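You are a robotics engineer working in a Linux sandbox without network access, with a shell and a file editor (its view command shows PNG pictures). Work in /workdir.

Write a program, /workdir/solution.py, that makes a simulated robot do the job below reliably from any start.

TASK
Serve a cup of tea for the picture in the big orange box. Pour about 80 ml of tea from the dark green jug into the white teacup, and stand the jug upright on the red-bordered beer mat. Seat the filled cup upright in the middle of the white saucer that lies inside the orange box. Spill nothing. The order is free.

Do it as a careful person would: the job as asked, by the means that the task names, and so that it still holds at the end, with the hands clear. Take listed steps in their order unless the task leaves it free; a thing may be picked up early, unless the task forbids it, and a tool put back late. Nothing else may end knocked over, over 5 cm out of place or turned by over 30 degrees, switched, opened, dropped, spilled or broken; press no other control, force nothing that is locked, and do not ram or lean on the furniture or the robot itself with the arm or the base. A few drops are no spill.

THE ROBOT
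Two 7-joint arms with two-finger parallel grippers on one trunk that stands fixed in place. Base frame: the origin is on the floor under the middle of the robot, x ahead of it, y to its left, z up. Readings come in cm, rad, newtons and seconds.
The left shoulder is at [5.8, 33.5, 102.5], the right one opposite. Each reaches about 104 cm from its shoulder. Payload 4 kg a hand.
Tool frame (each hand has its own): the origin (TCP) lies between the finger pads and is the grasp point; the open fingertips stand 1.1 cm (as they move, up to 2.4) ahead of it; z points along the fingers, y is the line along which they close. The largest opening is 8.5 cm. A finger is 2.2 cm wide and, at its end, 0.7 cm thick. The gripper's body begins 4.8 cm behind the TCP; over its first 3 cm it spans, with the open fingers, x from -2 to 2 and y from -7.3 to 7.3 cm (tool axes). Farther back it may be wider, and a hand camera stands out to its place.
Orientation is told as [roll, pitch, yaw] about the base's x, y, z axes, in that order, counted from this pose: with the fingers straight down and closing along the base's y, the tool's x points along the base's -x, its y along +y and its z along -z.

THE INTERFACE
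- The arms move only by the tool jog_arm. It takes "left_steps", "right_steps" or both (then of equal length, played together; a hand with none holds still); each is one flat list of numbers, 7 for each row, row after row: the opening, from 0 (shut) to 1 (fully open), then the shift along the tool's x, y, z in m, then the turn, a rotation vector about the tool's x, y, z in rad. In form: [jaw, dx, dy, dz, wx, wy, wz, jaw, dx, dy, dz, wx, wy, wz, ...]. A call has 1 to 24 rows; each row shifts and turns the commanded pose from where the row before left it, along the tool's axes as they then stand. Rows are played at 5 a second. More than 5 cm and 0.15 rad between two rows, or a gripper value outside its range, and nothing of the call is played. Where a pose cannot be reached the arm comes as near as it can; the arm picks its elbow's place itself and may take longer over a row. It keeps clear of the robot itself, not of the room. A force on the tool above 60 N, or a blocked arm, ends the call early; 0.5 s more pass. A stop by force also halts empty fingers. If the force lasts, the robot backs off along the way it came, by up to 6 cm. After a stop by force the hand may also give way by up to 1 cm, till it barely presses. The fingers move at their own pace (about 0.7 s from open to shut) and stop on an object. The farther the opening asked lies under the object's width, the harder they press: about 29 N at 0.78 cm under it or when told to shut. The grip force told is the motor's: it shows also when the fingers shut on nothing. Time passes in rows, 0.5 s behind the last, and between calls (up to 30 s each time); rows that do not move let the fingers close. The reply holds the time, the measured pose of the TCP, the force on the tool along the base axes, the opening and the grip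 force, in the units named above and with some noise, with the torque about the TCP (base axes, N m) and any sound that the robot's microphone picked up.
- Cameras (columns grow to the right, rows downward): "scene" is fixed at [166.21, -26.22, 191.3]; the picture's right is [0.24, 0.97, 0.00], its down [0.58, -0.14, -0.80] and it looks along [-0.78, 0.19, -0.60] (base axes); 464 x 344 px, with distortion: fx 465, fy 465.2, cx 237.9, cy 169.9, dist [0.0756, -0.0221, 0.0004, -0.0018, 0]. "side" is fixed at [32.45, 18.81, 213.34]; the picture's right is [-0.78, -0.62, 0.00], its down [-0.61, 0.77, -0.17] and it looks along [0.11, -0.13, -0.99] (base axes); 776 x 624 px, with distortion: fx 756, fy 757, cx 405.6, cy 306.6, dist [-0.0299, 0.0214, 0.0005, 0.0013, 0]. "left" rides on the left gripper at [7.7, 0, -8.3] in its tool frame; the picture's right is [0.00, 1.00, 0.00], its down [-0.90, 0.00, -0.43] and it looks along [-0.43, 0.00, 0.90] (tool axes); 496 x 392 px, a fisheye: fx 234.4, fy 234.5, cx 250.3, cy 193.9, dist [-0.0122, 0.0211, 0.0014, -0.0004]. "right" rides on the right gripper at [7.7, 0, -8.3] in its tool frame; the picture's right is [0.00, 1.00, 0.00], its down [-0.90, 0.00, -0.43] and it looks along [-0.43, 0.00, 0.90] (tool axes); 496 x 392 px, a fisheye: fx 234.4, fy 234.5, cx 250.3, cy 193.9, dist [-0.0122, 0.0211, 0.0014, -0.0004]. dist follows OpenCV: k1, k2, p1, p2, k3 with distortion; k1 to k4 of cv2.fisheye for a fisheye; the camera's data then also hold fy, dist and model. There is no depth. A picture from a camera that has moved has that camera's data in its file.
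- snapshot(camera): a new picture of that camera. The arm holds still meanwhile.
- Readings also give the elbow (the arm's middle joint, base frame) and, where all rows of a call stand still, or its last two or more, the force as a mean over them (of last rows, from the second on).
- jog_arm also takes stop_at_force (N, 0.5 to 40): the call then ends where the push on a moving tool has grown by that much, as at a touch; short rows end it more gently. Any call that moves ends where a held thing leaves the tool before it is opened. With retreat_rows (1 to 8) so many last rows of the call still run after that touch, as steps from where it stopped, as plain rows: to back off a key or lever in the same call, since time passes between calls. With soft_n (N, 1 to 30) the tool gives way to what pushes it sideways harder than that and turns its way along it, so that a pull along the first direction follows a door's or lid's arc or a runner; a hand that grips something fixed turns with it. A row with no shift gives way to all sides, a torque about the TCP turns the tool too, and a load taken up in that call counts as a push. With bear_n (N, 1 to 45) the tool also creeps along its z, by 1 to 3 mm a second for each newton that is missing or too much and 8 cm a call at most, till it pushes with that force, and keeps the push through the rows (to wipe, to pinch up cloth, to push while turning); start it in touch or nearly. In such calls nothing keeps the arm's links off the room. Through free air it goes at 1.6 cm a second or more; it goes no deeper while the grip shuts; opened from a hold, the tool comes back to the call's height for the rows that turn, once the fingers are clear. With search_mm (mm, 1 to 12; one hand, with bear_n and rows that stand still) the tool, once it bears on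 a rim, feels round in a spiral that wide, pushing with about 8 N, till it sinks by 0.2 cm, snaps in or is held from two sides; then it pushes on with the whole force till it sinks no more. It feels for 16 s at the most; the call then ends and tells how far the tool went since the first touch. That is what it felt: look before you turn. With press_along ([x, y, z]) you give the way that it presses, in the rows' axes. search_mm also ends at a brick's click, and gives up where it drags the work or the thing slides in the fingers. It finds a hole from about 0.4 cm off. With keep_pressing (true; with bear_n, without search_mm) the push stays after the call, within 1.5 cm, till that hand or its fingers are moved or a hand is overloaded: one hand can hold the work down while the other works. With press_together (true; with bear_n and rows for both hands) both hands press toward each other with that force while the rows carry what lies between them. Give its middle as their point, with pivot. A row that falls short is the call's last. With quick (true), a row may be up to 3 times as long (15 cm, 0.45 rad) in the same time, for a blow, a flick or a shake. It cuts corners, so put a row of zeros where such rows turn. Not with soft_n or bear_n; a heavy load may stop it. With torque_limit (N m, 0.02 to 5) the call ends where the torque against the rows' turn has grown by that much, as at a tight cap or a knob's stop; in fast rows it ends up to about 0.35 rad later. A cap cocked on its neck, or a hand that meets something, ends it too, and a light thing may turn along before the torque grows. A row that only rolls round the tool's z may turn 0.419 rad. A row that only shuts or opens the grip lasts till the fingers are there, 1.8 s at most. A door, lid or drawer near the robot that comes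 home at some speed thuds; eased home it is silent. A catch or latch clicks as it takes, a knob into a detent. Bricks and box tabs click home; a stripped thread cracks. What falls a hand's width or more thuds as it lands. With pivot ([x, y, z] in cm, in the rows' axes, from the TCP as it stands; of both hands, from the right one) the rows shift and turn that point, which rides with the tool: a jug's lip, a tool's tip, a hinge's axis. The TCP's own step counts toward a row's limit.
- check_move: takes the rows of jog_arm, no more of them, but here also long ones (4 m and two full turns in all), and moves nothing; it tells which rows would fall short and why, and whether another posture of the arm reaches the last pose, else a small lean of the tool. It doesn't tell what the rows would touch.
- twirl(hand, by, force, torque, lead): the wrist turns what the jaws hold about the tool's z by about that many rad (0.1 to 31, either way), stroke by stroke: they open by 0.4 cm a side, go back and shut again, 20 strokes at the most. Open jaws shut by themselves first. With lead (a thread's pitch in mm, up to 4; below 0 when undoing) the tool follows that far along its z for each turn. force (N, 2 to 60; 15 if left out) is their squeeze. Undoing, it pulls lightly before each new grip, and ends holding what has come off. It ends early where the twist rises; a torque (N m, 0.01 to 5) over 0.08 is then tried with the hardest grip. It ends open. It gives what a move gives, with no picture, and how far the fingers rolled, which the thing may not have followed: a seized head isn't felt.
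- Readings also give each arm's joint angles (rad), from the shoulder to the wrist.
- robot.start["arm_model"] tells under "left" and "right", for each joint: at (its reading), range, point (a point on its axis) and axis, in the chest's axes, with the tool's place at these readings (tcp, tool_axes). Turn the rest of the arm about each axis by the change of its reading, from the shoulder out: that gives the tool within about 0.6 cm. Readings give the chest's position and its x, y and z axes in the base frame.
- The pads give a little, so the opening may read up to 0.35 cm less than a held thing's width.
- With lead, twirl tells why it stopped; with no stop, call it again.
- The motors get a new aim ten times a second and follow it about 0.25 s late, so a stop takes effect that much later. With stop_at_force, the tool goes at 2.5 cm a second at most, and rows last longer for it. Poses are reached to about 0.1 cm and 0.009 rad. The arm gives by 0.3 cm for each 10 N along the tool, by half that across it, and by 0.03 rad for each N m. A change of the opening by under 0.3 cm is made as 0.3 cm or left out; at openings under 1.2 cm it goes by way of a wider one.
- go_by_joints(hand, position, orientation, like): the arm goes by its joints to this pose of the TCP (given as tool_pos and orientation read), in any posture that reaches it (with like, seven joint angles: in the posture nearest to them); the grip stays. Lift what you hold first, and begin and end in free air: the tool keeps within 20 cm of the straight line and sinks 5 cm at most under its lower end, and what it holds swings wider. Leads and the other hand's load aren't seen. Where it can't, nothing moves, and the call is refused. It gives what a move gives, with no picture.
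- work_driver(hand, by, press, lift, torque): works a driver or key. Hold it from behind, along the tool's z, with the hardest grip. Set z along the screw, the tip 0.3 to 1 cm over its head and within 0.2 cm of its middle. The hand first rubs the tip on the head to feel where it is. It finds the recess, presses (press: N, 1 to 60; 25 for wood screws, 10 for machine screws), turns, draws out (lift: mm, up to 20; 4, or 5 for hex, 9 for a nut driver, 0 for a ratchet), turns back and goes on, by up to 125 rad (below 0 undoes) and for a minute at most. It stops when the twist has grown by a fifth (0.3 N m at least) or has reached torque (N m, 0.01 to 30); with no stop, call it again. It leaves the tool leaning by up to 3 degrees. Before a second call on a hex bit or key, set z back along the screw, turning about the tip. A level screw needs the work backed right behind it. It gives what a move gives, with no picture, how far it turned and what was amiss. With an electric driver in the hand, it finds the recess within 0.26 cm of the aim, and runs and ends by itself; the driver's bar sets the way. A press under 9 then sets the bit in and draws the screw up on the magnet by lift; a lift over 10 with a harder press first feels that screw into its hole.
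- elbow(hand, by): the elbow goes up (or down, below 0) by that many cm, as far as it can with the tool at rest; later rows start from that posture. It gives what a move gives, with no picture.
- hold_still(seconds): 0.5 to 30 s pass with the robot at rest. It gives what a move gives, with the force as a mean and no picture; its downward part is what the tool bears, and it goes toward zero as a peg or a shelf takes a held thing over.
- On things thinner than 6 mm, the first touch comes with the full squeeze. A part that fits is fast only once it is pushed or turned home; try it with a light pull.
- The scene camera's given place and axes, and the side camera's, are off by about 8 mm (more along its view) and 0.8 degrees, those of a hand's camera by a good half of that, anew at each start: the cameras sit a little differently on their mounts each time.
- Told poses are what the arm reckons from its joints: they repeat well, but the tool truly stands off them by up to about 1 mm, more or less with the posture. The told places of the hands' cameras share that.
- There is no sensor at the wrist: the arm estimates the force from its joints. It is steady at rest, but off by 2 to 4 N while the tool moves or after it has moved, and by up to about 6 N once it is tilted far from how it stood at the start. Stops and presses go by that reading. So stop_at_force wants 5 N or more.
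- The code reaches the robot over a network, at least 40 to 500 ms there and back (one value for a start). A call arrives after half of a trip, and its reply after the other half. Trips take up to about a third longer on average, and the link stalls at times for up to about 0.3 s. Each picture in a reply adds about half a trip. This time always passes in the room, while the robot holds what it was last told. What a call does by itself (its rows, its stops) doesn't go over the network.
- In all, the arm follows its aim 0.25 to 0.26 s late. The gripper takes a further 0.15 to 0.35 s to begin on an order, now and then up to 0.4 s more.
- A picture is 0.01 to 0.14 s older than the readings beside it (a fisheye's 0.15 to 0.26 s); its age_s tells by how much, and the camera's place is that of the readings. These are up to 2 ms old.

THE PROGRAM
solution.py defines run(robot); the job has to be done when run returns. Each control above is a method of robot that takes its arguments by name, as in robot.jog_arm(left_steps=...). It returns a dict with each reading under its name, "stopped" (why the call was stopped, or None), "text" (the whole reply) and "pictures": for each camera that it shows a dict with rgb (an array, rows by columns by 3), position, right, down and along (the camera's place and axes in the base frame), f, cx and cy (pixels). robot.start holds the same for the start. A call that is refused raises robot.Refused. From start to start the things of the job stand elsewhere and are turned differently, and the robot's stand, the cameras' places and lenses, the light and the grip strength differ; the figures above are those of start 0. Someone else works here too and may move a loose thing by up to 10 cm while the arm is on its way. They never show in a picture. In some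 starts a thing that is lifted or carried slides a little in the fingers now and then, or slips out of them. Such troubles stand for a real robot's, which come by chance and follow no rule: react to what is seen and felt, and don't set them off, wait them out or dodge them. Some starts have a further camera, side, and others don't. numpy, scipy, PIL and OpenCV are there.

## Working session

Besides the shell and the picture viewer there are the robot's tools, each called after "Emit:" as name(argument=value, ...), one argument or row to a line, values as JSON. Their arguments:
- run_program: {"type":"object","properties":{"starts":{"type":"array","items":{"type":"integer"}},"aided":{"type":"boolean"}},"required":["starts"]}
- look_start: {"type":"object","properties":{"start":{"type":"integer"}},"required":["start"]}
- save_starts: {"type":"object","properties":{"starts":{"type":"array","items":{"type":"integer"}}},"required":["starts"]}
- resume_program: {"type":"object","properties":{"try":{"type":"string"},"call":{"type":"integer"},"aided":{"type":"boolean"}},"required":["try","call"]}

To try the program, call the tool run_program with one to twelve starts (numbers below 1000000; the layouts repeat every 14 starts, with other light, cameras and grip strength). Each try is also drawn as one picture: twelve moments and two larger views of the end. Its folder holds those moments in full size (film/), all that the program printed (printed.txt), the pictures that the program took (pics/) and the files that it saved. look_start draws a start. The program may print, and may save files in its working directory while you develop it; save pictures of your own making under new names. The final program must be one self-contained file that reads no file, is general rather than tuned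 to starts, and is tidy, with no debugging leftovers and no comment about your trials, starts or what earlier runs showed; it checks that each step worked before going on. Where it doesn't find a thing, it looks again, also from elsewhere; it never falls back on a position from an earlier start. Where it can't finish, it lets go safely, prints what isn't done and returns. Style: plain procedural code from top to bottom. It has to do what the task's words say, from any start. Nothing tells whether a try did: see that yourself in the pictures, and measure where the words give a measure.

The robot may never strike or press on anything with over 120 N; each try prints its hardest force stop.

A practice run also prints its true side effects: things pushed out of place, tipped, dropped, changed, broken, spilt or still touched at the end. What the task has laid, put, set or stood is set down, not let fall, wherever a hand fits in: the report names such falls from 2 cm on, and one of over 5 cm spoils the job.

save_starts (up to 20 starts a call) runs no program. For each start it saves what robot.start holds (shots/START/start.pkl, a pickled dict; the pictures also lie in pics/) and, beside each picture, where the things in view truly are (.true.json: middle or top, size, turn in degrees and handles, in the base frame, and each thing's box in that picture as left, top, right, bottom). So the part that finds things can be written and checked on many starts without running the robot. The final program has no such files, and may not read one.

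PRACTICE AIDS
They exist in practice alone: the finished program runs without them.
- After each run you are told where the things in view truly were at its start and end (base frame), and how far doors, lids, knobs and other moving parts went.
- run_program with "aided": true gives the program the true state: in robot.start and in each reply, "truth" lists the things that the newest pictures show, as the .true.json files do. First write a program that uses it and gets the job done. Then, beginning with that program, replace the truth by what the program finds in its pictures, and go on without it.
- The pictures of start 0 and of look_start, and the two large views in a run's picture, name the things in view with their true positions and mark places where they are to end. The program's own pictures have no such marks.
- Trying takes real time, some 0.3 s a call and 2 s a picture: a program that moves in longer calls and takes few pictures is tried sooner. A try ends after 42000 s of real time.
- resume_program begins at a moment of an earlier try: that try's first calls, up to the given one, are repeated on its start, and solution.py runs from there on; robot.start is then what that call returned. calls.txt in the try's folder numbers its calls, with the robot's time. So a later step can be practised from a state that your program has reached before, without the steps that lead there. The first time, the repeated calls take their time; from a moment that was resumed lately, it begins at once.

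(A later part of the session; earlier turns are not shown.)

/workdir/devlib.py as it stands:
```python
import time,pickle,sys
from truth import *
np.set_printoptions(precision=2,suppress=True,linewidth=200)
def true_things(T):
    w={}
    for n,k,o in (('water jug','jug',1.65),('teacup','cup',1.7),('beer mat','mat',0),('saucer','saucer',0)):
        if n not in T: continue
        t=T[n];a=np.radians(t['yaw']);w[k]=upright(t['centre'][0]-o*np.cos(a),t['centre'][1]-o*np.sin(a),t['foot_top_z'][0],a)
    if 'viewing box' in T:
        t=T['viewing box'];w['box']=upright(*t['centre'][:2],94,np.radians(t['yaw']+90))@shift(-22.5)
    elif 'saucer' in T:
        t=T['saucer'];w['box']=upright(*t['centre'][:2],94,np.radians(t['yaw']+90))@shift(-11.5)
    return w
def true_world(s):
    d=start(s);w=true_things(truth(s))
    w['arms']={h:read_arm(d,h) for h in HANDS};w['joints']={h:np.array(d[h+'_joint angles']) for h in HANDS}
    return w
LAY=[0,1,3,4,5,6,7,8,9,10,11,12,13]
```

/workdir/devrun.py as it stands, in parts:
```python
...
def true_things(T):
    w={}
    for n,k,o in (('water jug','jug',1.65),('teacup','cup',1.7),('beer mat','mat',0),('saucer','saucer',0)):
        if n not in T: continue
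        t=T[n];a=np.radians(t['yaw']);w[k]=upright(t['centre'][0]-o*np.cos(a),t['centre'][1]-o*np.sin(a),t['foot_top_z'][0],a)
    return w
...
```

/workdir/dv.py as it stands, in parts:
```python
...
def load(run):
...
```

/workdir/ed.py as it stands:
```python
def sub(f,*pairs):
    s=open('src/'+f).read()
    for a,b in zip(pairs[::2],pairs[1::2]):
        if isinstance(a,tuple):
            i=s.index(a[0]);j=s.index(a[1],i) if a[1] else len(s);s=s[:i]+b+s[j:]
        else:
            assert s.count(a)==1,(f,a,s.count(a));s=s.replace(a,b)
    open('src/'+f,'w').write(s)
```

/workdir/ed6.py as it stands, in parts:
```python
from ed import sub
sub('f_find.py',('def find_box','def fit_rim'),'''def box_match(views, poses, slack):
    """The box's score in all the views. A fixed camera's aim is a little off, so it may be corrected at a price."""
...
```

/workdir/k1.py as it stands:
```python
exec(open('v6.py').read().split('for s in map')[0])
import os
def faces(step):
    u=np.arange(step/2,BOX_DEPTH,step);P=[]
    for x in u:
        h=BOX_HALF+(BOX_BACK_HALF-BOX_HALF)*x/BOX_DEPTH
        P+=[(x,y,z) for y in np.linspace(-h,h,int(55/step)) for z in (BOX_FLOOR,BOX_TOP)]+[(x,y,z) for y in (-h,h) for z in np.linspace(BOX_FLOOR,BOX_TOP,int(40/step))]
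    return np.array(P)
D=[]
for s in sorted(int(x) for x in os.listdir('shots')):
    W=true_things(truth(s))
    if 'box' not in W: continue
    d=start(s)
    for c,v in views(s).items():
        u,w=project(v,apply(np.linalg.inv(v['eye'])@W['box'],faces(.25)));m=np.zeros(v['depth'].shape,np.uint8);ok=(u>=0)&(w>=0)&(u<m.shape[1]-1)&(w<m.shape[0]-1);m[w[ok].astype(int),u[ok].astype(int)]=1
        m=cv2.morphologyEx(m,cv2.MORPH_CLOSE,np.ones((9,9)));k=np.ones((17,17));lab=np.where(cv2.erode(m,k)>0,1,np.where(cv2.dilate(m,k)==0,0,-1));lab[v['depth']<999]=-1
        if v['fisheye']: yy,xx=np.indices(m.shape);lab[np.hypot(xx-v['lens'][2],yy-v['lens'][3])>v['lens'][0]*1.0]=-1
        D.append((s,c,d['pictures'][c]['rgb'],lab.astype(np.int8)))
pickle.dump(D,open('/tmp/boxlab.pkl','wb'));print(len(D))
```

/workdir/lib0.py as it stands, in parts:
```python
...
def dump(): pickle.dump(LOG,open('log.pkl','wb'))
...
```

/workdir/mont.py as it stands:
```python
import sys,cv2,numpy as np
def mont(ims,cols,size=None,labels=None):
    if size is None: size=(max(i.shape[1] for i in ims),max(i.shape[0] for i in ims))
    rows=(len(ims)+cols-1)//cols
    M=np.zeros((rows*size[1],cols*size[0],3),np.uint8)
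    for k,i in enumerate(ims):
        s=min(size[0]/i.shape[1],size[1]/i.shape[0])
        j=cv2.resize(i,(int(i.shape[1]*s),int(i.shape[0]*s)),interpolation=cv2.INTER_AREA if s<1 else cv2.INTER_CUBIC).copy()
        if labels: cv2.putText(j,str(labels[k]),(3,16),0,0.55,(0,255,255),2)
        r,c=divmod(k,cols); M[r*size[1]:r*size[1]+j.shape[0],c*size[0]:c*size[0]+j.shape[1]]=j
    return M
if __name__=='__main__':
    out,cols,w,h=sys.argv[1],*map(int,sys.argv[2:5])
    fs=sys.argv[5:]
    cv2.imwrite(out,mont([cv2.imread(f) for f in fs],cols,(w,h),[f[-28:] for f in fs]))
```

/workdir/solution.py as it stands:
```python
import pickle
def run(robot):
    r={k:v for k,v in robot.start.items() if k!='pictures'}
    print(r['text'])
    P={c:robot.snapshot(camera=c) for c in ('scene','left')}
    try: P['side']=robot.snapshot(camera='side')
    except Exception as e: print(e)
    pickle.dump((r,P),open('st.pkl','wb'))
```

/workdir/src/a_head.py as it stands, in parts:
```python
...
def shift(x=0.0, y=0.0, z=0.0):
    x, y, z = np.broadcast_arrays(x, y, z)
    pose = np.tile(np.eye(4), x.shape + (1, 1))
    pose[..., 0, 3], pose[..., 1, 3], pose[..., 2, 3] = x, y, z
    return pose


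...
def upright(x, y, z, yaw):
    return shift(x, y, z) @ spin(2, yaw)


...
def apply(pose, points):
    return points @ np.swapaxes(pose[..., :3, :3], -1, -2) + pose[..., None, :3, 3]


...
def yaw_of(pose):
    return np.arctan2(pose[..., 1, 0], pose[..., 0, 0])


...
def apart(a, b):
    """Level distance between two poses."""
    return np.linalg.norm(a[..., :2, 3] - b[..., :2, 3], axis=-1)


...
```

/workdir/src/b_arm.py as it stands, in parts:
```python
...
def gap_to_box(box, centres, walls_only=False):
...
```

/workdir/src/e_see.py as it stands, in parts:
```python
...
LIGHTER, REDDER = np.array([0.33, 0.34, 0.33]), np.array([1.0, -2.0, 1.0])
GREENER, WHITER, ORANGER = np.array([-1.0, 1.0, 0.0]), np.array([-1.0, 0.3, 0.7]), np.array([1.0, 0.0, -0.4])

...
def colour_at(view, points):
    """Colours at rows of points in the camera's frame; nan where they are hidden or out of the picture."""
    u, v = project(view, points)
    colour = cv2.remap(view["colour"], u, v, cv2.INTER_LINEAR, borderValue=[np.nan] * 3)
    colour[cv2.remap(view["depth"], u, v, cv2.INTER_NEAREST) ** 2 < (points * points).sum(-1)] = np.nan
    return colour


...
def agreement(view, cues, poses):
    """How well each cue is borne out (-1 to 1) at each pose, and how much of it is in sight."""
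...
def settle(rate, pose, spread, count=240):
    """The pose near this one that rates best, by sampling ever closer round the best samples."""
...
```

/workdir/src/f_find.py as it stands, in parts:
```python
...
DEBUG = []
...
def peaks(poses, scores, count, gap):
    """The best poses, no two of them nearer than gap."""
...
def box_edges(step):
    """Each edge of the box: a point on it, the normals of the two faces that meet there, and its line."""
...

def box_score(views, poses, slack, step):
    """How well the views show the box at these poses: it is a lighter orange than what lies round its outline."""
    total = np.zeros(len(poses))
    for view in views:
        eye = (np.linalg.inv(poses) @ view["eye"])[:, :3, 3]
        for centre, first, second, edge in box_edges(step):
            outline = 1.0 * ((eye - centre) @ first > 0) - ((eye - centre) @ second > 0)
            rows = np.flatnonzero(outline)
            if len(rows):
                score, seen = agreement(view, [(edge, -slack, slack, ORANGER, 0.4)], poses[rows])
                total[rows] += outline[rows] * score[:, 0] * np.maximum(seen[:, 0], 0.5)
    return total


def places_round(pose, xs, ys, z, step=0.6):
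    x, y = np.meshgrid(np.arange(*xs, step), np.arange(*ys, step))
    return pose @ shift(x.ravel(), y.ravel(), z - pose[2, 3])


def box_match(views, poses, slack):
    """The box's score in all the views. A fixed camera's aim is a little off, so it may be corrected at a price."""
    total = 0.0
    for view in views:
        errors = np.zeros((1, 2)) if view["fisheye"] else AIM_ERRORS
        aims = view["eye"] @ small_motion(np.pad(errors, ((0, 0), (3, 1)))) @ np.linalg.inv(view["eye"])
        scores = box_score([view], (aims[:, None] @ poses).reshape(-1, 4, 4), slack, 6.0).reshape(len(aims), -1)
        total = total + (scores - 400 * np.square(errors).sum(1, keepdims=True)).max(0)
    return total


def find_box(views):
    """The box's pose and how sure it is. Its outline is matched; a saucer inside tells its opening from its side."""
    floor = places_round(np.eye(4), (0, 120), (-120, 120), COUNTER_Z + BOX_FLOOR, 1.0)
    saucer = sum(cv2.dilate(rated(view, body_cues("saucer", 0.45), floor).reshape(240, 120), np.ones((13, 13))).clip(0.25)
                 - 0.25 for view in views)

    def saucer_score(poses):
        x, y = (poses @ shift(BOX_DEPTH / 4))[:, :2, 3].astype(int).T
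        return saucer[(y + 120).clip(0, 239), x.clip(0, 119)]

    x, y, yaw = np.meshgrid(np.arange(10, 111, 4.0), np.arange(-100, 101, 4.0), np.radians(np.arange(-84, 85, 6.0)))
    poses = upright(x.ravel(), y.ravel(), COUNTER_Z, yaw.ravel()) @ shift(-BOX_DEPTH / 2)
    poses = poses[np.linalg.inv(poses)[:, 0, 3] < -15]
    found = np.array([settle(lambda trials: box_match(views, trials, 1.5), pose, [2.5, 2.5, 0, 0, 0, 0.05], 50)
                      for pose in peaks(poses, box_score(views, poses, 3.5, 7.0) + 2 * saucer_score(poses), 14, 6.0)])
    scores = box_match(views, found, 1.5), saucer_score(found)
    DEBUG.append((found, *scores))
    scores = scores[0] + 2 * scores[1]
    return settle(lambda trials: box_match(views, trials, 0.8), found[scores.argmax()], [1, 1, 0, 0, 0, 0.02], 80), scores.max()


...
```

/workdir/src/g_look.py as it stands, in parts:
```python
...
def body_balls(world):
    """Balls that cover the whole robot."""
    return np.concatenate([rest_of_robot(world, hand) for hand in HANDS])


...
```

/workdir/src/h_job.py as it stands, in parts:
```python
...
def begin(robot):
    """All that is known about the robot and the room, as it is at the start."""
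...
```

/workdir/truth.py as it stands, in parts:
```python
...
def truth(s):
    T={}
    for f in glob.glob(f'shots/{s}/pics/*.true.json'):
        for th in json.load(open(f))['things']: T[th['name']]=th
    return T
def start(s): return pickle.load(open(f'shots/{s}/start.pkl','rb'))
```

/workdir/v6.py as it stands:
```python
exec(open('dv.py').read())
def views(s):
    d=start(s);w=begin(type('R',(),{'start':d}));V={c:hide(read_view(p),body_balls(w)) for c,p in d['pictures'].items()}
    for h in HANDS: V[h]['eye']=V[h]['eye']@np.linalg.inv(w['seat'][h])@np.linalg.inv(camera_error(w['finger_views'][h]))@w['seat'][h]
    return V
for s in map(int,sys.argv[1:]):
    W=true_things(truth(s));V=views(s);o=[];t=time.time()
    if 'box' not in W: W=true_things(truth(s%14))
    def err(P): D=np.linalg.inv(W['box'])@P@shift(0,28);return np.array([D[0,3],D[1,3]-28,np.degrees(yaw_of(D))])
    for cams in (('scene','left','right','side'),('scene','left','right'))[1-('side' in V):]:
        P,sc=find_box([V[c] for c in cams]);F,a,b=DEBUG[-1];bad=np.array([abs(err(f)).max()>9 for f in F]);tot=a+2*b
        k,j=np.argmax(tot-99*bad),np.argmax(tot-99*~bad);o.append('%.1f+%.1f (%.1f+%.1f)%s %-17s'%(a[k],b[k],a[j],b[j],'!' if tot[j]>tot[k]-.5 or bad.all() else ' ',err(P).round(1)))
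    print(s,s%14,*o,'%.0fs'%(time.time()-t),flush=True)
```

View /workdir/my/a.png

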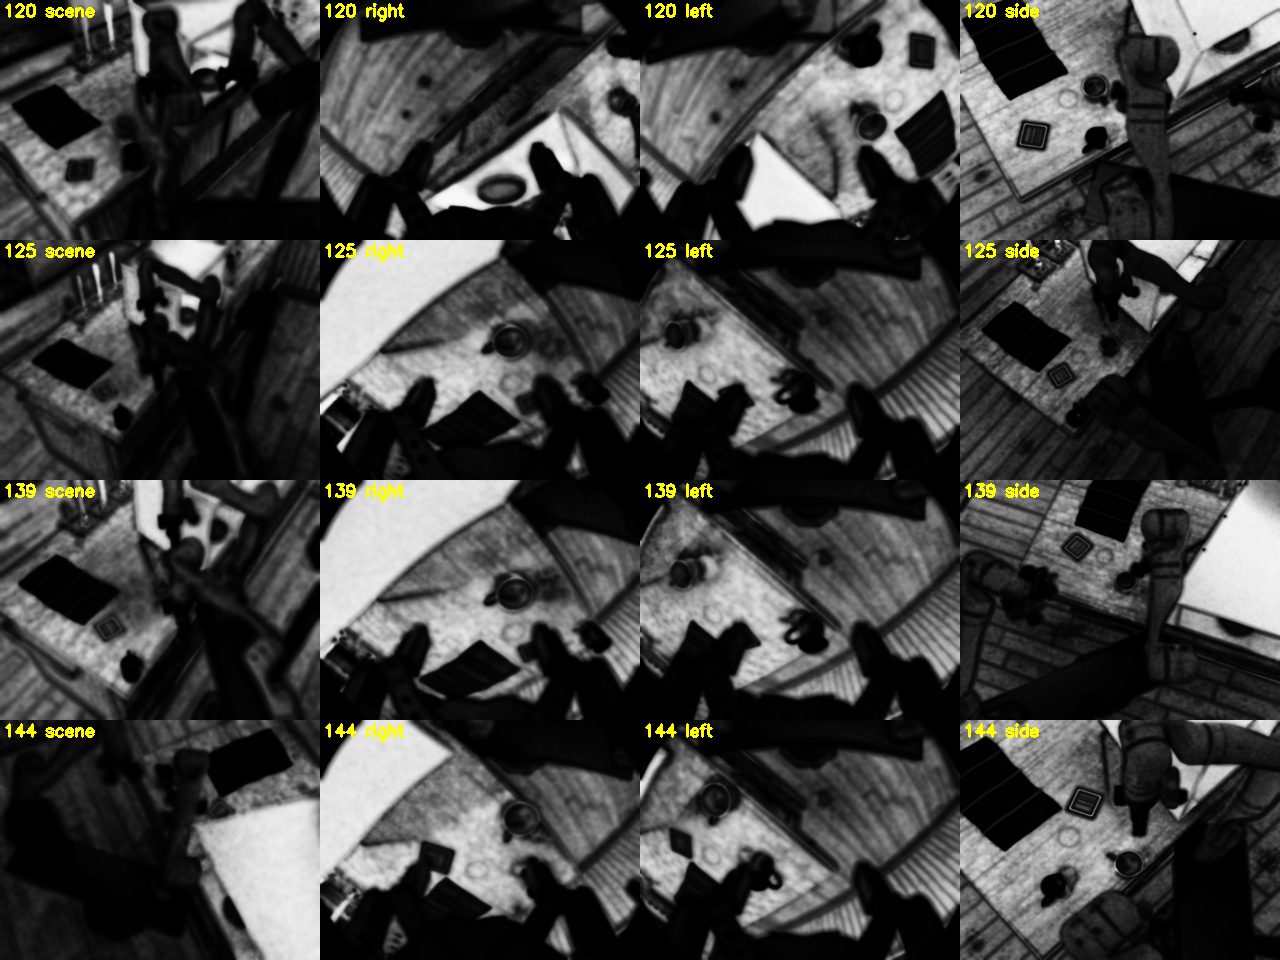

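```bash
cd /workdir && export OMP_NUM_THREADS=1 && cat > k3.py <<'E'
exec(open('k1.py').read().split('D=[]')[0])
BO=faces(8.);O2=np.float32([8.7,-5.1,-1.3]);R=[]
x,y,yaw=np.meshgrid(np.arange(10,111,4.),np.arange(-100,101,4.),np.radians(np.arange(-84,85,6.)))
P=upright(x.ravel(),y.ravel(),COUNTER_Z,yaw.ravel())@shift(-BOX_DEPTH/2);P=P[np.linalg.inv(P)[:,0,3]<-15]
ORANGER=O2/8.7;print(len(P),len(BO))
for s in sorted(int(x) for x in os.listdir('shots'))[int(sys.argv[1])::2]:
    W=true_things(truth(s))
    if 'box' not in W or s%14==2: continue
    r={'s':s,'err':np.maximum(*(apart(P@shift(0,k),W['box']@shift(0,k)) for k in (28,-28))).astype(np.float16)}
    for c,v in views(s).items():
        z=colour_at(v,apply((np.linalg.inv(v['eye'])@P).astype(np.float32),np.float32(BO)))@O2;m=v['colour']@O2;p=np.percentile(m[v['depth']>999],[50,75,90])
        o={'edge':box_score([v],P,3.5,7.),'p':p}
        for name,th in (('abs',15.3),('mix',.5*15.3+.5*(p[1]+.8)),('rel',p[1]+.8)):
            t=np.nan_to_num(np.tanh((z-th)/2));o[name]=np.float16([t.clip(0).mean(1),t.clip(None,0).mean(1)])
        r[c]=o
    R.append(r)
pickle.dump((P,R),open('/tmp/k3_%s.pkl'%sys.argv[1],'wb'))
E
(python k3.py 0 & python k3.py 1; wait); cat > k4.py <<'E'
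import pickle,numpy as np
np.set_printoptions(precision=2,suppress=True,linewidth=200)
R=sum([pickle.load(open(f'/tmp/k3_{k}.pkl','rb'))[1] for k in (0,1)],[])
print(len(R),np.percentile([r[c]['p'] for r in R for c in ('scene','left','right')],[5,50,95],axis=0))
for kind in ('abs','mix','rel'):
  for a,b,e in ((0,0,1),(3,3,1),(3,8,1),(6,12,1),(3,16,1),(3,8,0)):
    M=[]
    for r in R:
        for cams in (('scene','left','right','side'),('scene','left','right'))[1-('side' in r):]:
            t=sum(e*r[c]['edge']+a*r[c][kind][0].astype(float)+b*r[c][kind][1].astype(float) for c in cams);M.append((round(float(t[r['err']<7].max()-t[r['err']>14].max()),2),r['s']))
    M.sort();print(kind,a,b,e,M[:5],'median',M[len(M)//2][0])
E
python k4.py
```

```text
21335 110
21335 110
58 [[13.76 14.89 15.78]
 [14.6  15.72 16.76]
 [15.35 16.77 17.6 ]]
abs 0 0 1 [(-0.91, 12), (-0.76, 12), (-0.67, 158), (-0.63, 26), (-0.54, 26)] median 0.31
abs 3 3 1 [(-0.45, 158), (-0.42, 6), (-0.4, 110), (-0.31, 125), (-0.31, 139)] median 0.69
abs 3 8 1 [(-0.62, 12), (-0.59, 6), (-0.53, 31), (-0.48, 34), (-0.41, 8)] median 0.77
abs 6 12 1 [(-1.28, 31), (-1.22, 6), (-0.94, 12), (-0.66, 139), (-0.6, 125)] median 0.92
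abs 3 16 1 [(-1.33, 34), (-1.22, 31), (-1.07, 8), (-1.01, 12), (-0.81, 6)] median 0.85
abs 3 8 0 [(-1.01, 31), (-0.56, 6), (-0.45, 12), (-0.44, 20), (-0.43, 6)] median 0.08
mix 0 0 1 [(-0.91, 12), (-0.76, 12), (-0.67, 158), (-0.63, 26), (-0.54, 26)] median 0.31
mix 3 3 1 [(-0.38, 139), (-0.31, 139), (-0.3, 12), (-0.29, 125), (-0.25, 104)] median 0.65
mix 3 8 1 [(-0.73, 8), (-0.73, 12), (-0.66, 31), (-0.47, 110), (-0.46, 31)] median 0.69
mix 6 12 1 [(-1.47, 31), (-1.08, 12), (-0.94, 110), (-0.91, 8), (-0.83, 31)] median 0.71
mix 3 16 1 [(-1.86, 20), (-1.82, 110), (-1.56, 6), (-1.55, 11), (-1.54, 8)] median 0.23
mix 3 8 0 [(-1.31, 20), (-1.26, 34), (-1.18, 31), (-1.05, 20), (-0.88, 6)] median -0.14
rel 0 0 1 [(-0.91, 12), (-0.76, 12), (-0.67, 158), (-0.63, 26), (-0.54, 26)] median 0.31
rel 3 3 1 [(-0.57, 12), (-0.45, 104), (-0.42, 139), (-0.34, 110), (-0.27, 104)] median 0.55
rel 3 8 1 [(-1.91, 104), (-1.68, 110), (-1.61, 5), (-1.58, 6), (-1.28, 18)] median -0.08
rel 6 12 1 [(-2.98, 104), (-2.86, 5), (-2.75, 6), (-2.68, 110), (-2.42, 18)] median -0.58
rel 3 16 1 [(-5.23, 11), (-5.21, 110), (-4.58, 6), (-4.56, 135), (-4.51, 39)] median -1.74
rel 3 8 0 [(-3.46, 39), (-3.44, 11), (-3.01, 135), (-2.92, 107), (-2.89, 110)] median -1.43
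```

```bash
cd /workdir && export OMP_NUM_THREADS=1 && cat > k5.py <<'E'
exec(open('dv.py').read())
P=pickle.load(open('/tmp/k3_0.pkl','rb'))[0];R=sum([pickle.load(open(f'/tmp/k3_{k}.pkl','rb'))[1] for k in (0,1)],[]);M=[]
for r in R:
    B=true_things(truth(r['s']))['box'];w=begin(type('R',(),{'start':start(r['s'])}));bb=body_balls(w)
    for cams in (('scene','left','right','side'),('scene','left','right'))[1-('side' in r):]:
        t=sum(r[c]['edge']+3*r[c]['abs'][0].astype(float)+5*r[c]['abs'][1].astype(float) for c in cams);k=np.argmax(t-99*(r['err']<=14));g=t[r['err']<7].max()
        D=np.linalg.inv(B@shift(21))@P[k]@shift(21);pk=peaks(P,t,14,6.);rank=[i for i,p in enumerate(pk) if max(apart(p@shift(0,y),B@shift(0,y)) for y in (28,-28))<9]
        M.append((round(g-t[k],2),r['s'],r['s']%14,len(cams),round(g,1),D[:2,3].round(),np.degrees(yaw_of(D)).round(),'robot %.0f'%(gap_to_box(P[k],bb[:,:3])-bb[:,3]).min(),rank[:1]))
for m in sorted(M,key=lambda m:m[0])[:26]: print(*m)
E
python k5.py
```

```text
-0.5 6 6 3 2.1 [6. 5.] -93.0 robot 9 [2]
-0.4 12 12 4 2.6 [ 25. -19.] -75.0 robot 31 [3]
-0.35 139 13 4 2.3 [13. -5.] -3.0 robot 3 [3]
-0.34 110 12 4 2.9 [-13.   0.] -3.0 robot -3 [1]
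-0.33 125 13 3 2.0 [16. -2.] 3.0 robot 4 [1]
-0.33 139 13 3 1.4 [16. -2.] 9.0 robot 4 [2]
-0.32 158 4 3 1.5 [30. 26.] 15.0 robot 15 [3]
-0.27 31 3 4 6.0 [5. 6.] -99.0 robot 26 [1]
-0.21 31 3 3 4.4 [5. 6.] -99.0 robot 26 [1]
-0.2 104 6 3 1.3 [6. 5.] -93.0 robot 8 [3]
-0.2 34 6 3 1.4 [ 11. 107.] -9.0 robot 14 [2]
-0.14 104 6 4 3.2 [6. 5.] -93.0 robot 8 [1]
-0.09 8 8 3 1.4 [ -6. -37.] -9.0 robot 23 [1]
-0.09 40 12 4 3.6 [-4. 20.] 9.0 robot 1 [1]
-0.08 12 12 3 1.6 [-1. 23.] -9.0 robot 5 [0]
-0.06 22 8 4 4.3 [-3. 16.] 3.0 robot -1 [1]
-0.06 125 13 4 2.5 [16. -2.] 3.0 robot 4 [1]
-0.04 106 8 3 1.8 [-1. 19.] -9.0 robot -3 [2]
0.0 40 12 3 1.5 [ 7. 20.] 33.0 robot 3 [0]
0.04 144 4 3 2.4 [13.  4.] -21.0 robot 12 [0]
0.04 110 12 3 2.0 [-13. -39.] -21.0 robot 23 [0]
0.05 17 3 4 5.0 [5. 0.] -99.0 robot 26 [0]
0.08 26 12 3 1.1 [ 2. 32.] -57.0 robot 5 [1]
0.1 26 12 4 2.7 [-4. 26.] 3.0 robot 5 [0]
0.18 3 3 3 3.1 [5. 0.] -99.0 robot 25 [0]
0.23 144 4 4 2.5 [13. -2.] 9.0 robot 10 [0]
```

```bash
cd /workdir && export OMP_NUM_THREADS=1 && cat > ed7.py <<'E'
from ed import sub
sub('e_see.py','np.array([1.0, 0.0, -0.4])','np.array([1.0, -0.6, -0.15])')
sub('f_find.py',('def box_score','def places_round'),'''def box_score(views, poses, slack, step, creases=0.0):
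    """How well the views show the box's edges at these poses. Along its outline it is more orange than what lies round it."""
    total = np.zeros(len(poses))
    for view in views:
        eye = (np.linalg.inv(poses) @ view["eye"])[:, :3, 3]
        for centre, first, second, edge in box_edges(step):
            first, second = (eye - centre) @ first > 0, (eye - centre) @ second > 0
            for weight, sense, usual in ((1.0 * first - second, ORANGER, 0.0), (creases * first * second, None, 0.2)):
                rows = np.flatnonzero(weight)
                if len(rows):
                    score, seen = agreement(view, [(edge, -slack, slack, sense, 0.2)], poses[rows])
                    total[rows] += weight[rows] * (score * np.maximum(seen, 0.5) - usual * seen)[:, 0]
    return total


def box_cover(views, poses):
    """How orange the views show the box's boards at these poses."""
    boards = np.float32([(x, (BOX_HALF + (BOX_BACK_HALF - BOX_HALF) * x / BOX_DEPTH) * y, z)
                         for x in np.linspace(3, BOX_DEPTH - 3, 5) for y in np.linspace(-1, 1, 6)
                         for z in np.linspace(BOX_FLOOR, BOX_TOP, 5 if abs(y) == 1 else 2)])
    total = 0.0
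    for view in views:
        colour = colour_at(view, apply(np.float32(np.linalg.inv(view["eye"]) @ poses), boards))
        orange = np.nan_to_num(np.tanh(4.4 * (colour @ np.float32(ORANGER) - 1.72)))
        total = total + (4 * orange - np.abs(orange)).mean(1)
    return total


''','slack, 6.0).reshape','slack, 6.0, 1.0).reshape',
('    found = np.array([settle(lambda trials: box_match','    return settle(lambda trials: box_match(views, trials, 0.8)'),'''    found = np.array([settle(lambda trials: box_match(views, trials, 1.5) + box_cover(views, trials), pose, [3, 3, 0, 0, 0, 0.06], 50)
                      for pose in peaks(poses, box_score(views, poses, 3.5, 7.0) + box_cover(views, poses) + saucer_score(poses), 10, 6.0)])
    scores = box_match(views, found, 1.5), saucer_score(found), box_cover(views, found)
    DEBUG.append((found, *scores))
    scores = scores[0] + 2 * scores[1] + scores[2]
''')
E
python ed7.py; cat > k6.py <<'E'
exec(open('v6.py').read().split('for s in map')[0])
import os
R=[]
for s in sorted(int(x) for x in os.listdir('shots'))[int(sys.argv[1])::2]:
    W=true_things(truth(s));t=time.time()
    if 'box' not in W or s%14==2: continue
    V=views(s)
    def err(P): D=np.linalg.inv(W['box'])@P@shift(0,28);return np.array([D[0,3],D[1,3]-28,np.degrees(yaw_of(D))])
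    for cams in (('scene','left','right','side'),('scene','left','right'))[1-('side' in V):]:
        P,sc=find_box([V[c] for c in cams]);F,*S=DEBUG[-1];R.append((s,len(cams),np.array([err(f) for f in F]),np.array(S),err(P),sc))
    pickle.dump(R,open('/tmp/k6_%s.pkl'%sys.argv[1],'wb'))
E
cat > k7.py <<'E'
import pickle,numpy as np
np.set_printoptions(precision=1,suppress=True,linewidth=200)
R=sum([pickle.load(open(f'/tmp/k6_{k}.pkl','rb')) for k in (0,1)],[]);print(len(R))
for wt in ((1,2,1),(1,1,1),(1,3,1),(1,2,.5),(1,2,2),(1,0,1)):
    M=[]
    for s,n,E,S,e,sc in R:
        t=np.dot(wt,S);bad=abs(E).max(1)>7;M.append((round(float((t-99*bad).max()-(t-99*~bad).max()),1),s,n))
    print(wt,sorted(M)[:9])
E=np.array([r[4] for r in R]);print('err pct',np.percentile(abs(E),[50,90,97],axis=0).T,'score',np.percentile([r[5] for r in R],[0,10,50]))
for s,n,E,S,e,sc in R:
    if abs(e[:2]).max()>1.8 or abs(e[2])>3: print(s,s%14,n,e,round(sc,1))
E
(python k6.py 0 & python k6.py 1; wait); python k7.py
```

```text
116
(1, 2, 1) [(-0.2, 121, 4), (-0.1, 3, 3), (0.0, 17, 3), (0.0, 34, 4), (0.3, 7, 3), (0.3, 139, 3), (0.3, 144, 3), (0.4, 32, 3), (0.5, 26, 3)]
(1, 1, 1) [(-0.2, 3, 3), (-0.2, 121, 4), (-0.1, 17, 3), (0.0, 34, 4), (0.2, 17, 4), (0.2, 26, 3), (0.3, 3, 4), (0.3, 6, 3), (0.3, 7, 3)]
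(1, 3, 1) [(-0.2, 121, 4), (-0.0, 3, 3), (0.0, 34, 4), (0.2, 17, 3), (0.3, 7, 3), (0.3, 144, 3), (0.4, 32, 3), (0.4, 139, 3), (0.6, 104, 3)]
(1, 2, 0.5) [(-0.2, 121, 4), (-0.1, 3, 3), (-0.0, 34, 4), (0.1, 17, 3), (0.1, 139, 3), (0.2, 7, 3), (0.3, 32, 3), (0.3, 144, 3), (0.6, 26, 3)]
(1, 2, 2) [(-0.2, 3, 3), (-0.0, 121, 4), (0.1, 17, 3), (0.1, 34, 4), (0.2, 144, 3), (0.3, 26, 3), (0.5, 32, 3), (0.6, 3, 4), (0.6, 17, 4)]
(1, 0, 1) [(-0.5, 6, 3), (-0.3, 3, 3), (-0.3, 17, 4), (-0.2, 6, 4), (-0.2, 17, 3), (-0.2, 121, 4), (-0.1, 3, 4), (-0.1, 26, 3), (-0.1, 104, 4)]
err pct [[0.5 1.4 3.1]
 [0.4 1.3 2.5]
 [0.5 1.6 4.2]] score [2.9 5.1 7.8]
3 3 3 [  56.1  -10.5 -101.7] 5.2
28 0 3 [ 0.2 -4.7  0.9] 5.0
31 3 3 [ 0.6  2.  -0.7] 9.3
33 5 4 [ 0.2 -2.4  1.2] 7.6
111 13 3 [ 2.6 -0.4 -0.1] 6.7
121 9 4 [ 4.   3.1 -7. ] 9.4
135 9 3 [ 1.9  0.8 -1.6] 6.4
21 7 4 [ 2.3  0.3 -3. ] 8.6
21 7 3 [ 2.4  0.3 -3. ] 6.6
27 13 3 [-2.9  0.6 -0.2] 6.0
32 4 4 [ 3.2  1.3 -5.2] 7.8
32 4 3 [ 5.3  0.8 -5.2] 5.8
38 10 4 [-0.1 -2.6 -0.3] 10.4
38 10 3 [ 0.2 -2.  -1.1] 7.0
```

```bash
cd /workdir && ls && wc -l src/*.py && cat build.sh
```

```text
build.sh
c1.py
c2.py
c3.py
c4.py
c5.py
c6.py
c7.py
d1.py
d2.py
d3.py
d4.py
d5.py
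d6.py
devlib.py
devrun.py
dv.py
e1.py
e2.py
e3.py
e4.py
e5.py
e6.py
e7.py
ed.py
ed1.py
ed2.py
ed3.py
ed4.py
ed5.py
ed6.py
ed7.py
fake.py
g1.py
g2.py
g3.py
k1.py
k2.py
k3.py
k4.py
k5.py
k6.py
k7.py
kin.py
lib0.py
lv.py
lv2.py
m1.py
mont.py
my
p1.py
p2.py
p3.py
p4.py
pics
q1.py
q10.py
q11.py
q2.py
q3.py
q4.py
q5.py
q6.py
q7.py
q8.py
q9.py
r1.py
r2.py
r3.py
runs
s1.py
s2.py
s3.py
shots
show.py
sol_017.py
solution.py
src
src_bak1
src_bak2
start0
tl.py
truth.py
v1.py
v10.py
v2.py
v3.py
v4.py
v5.py
v6.py
v7.py
v8.py
v9.py
  116 src/a_head.py
  163 src/b_arm.py
  440 src/c_plan.py
   92 src/d_move.py
  122 src/e_see.py
  183 src/f_find.py
  191 src/g_look.py
  231 src/h_job.py
 1538 total
#!/bin/sh
cd /workdir
python - "$@" <<'P'
import glob,sys
s='\n\n\n'.join(open(f).read().strip('\n') for f in sorted(glob.glob('src/[a-y]_*.py')))+'\n'
if 'final' not in sys.argv: s+=open('devrun.py').read()
open('solution.py','w').write(s);compile(s,'solution.py','exec');print(s.count('\n'),'lines')
P
```

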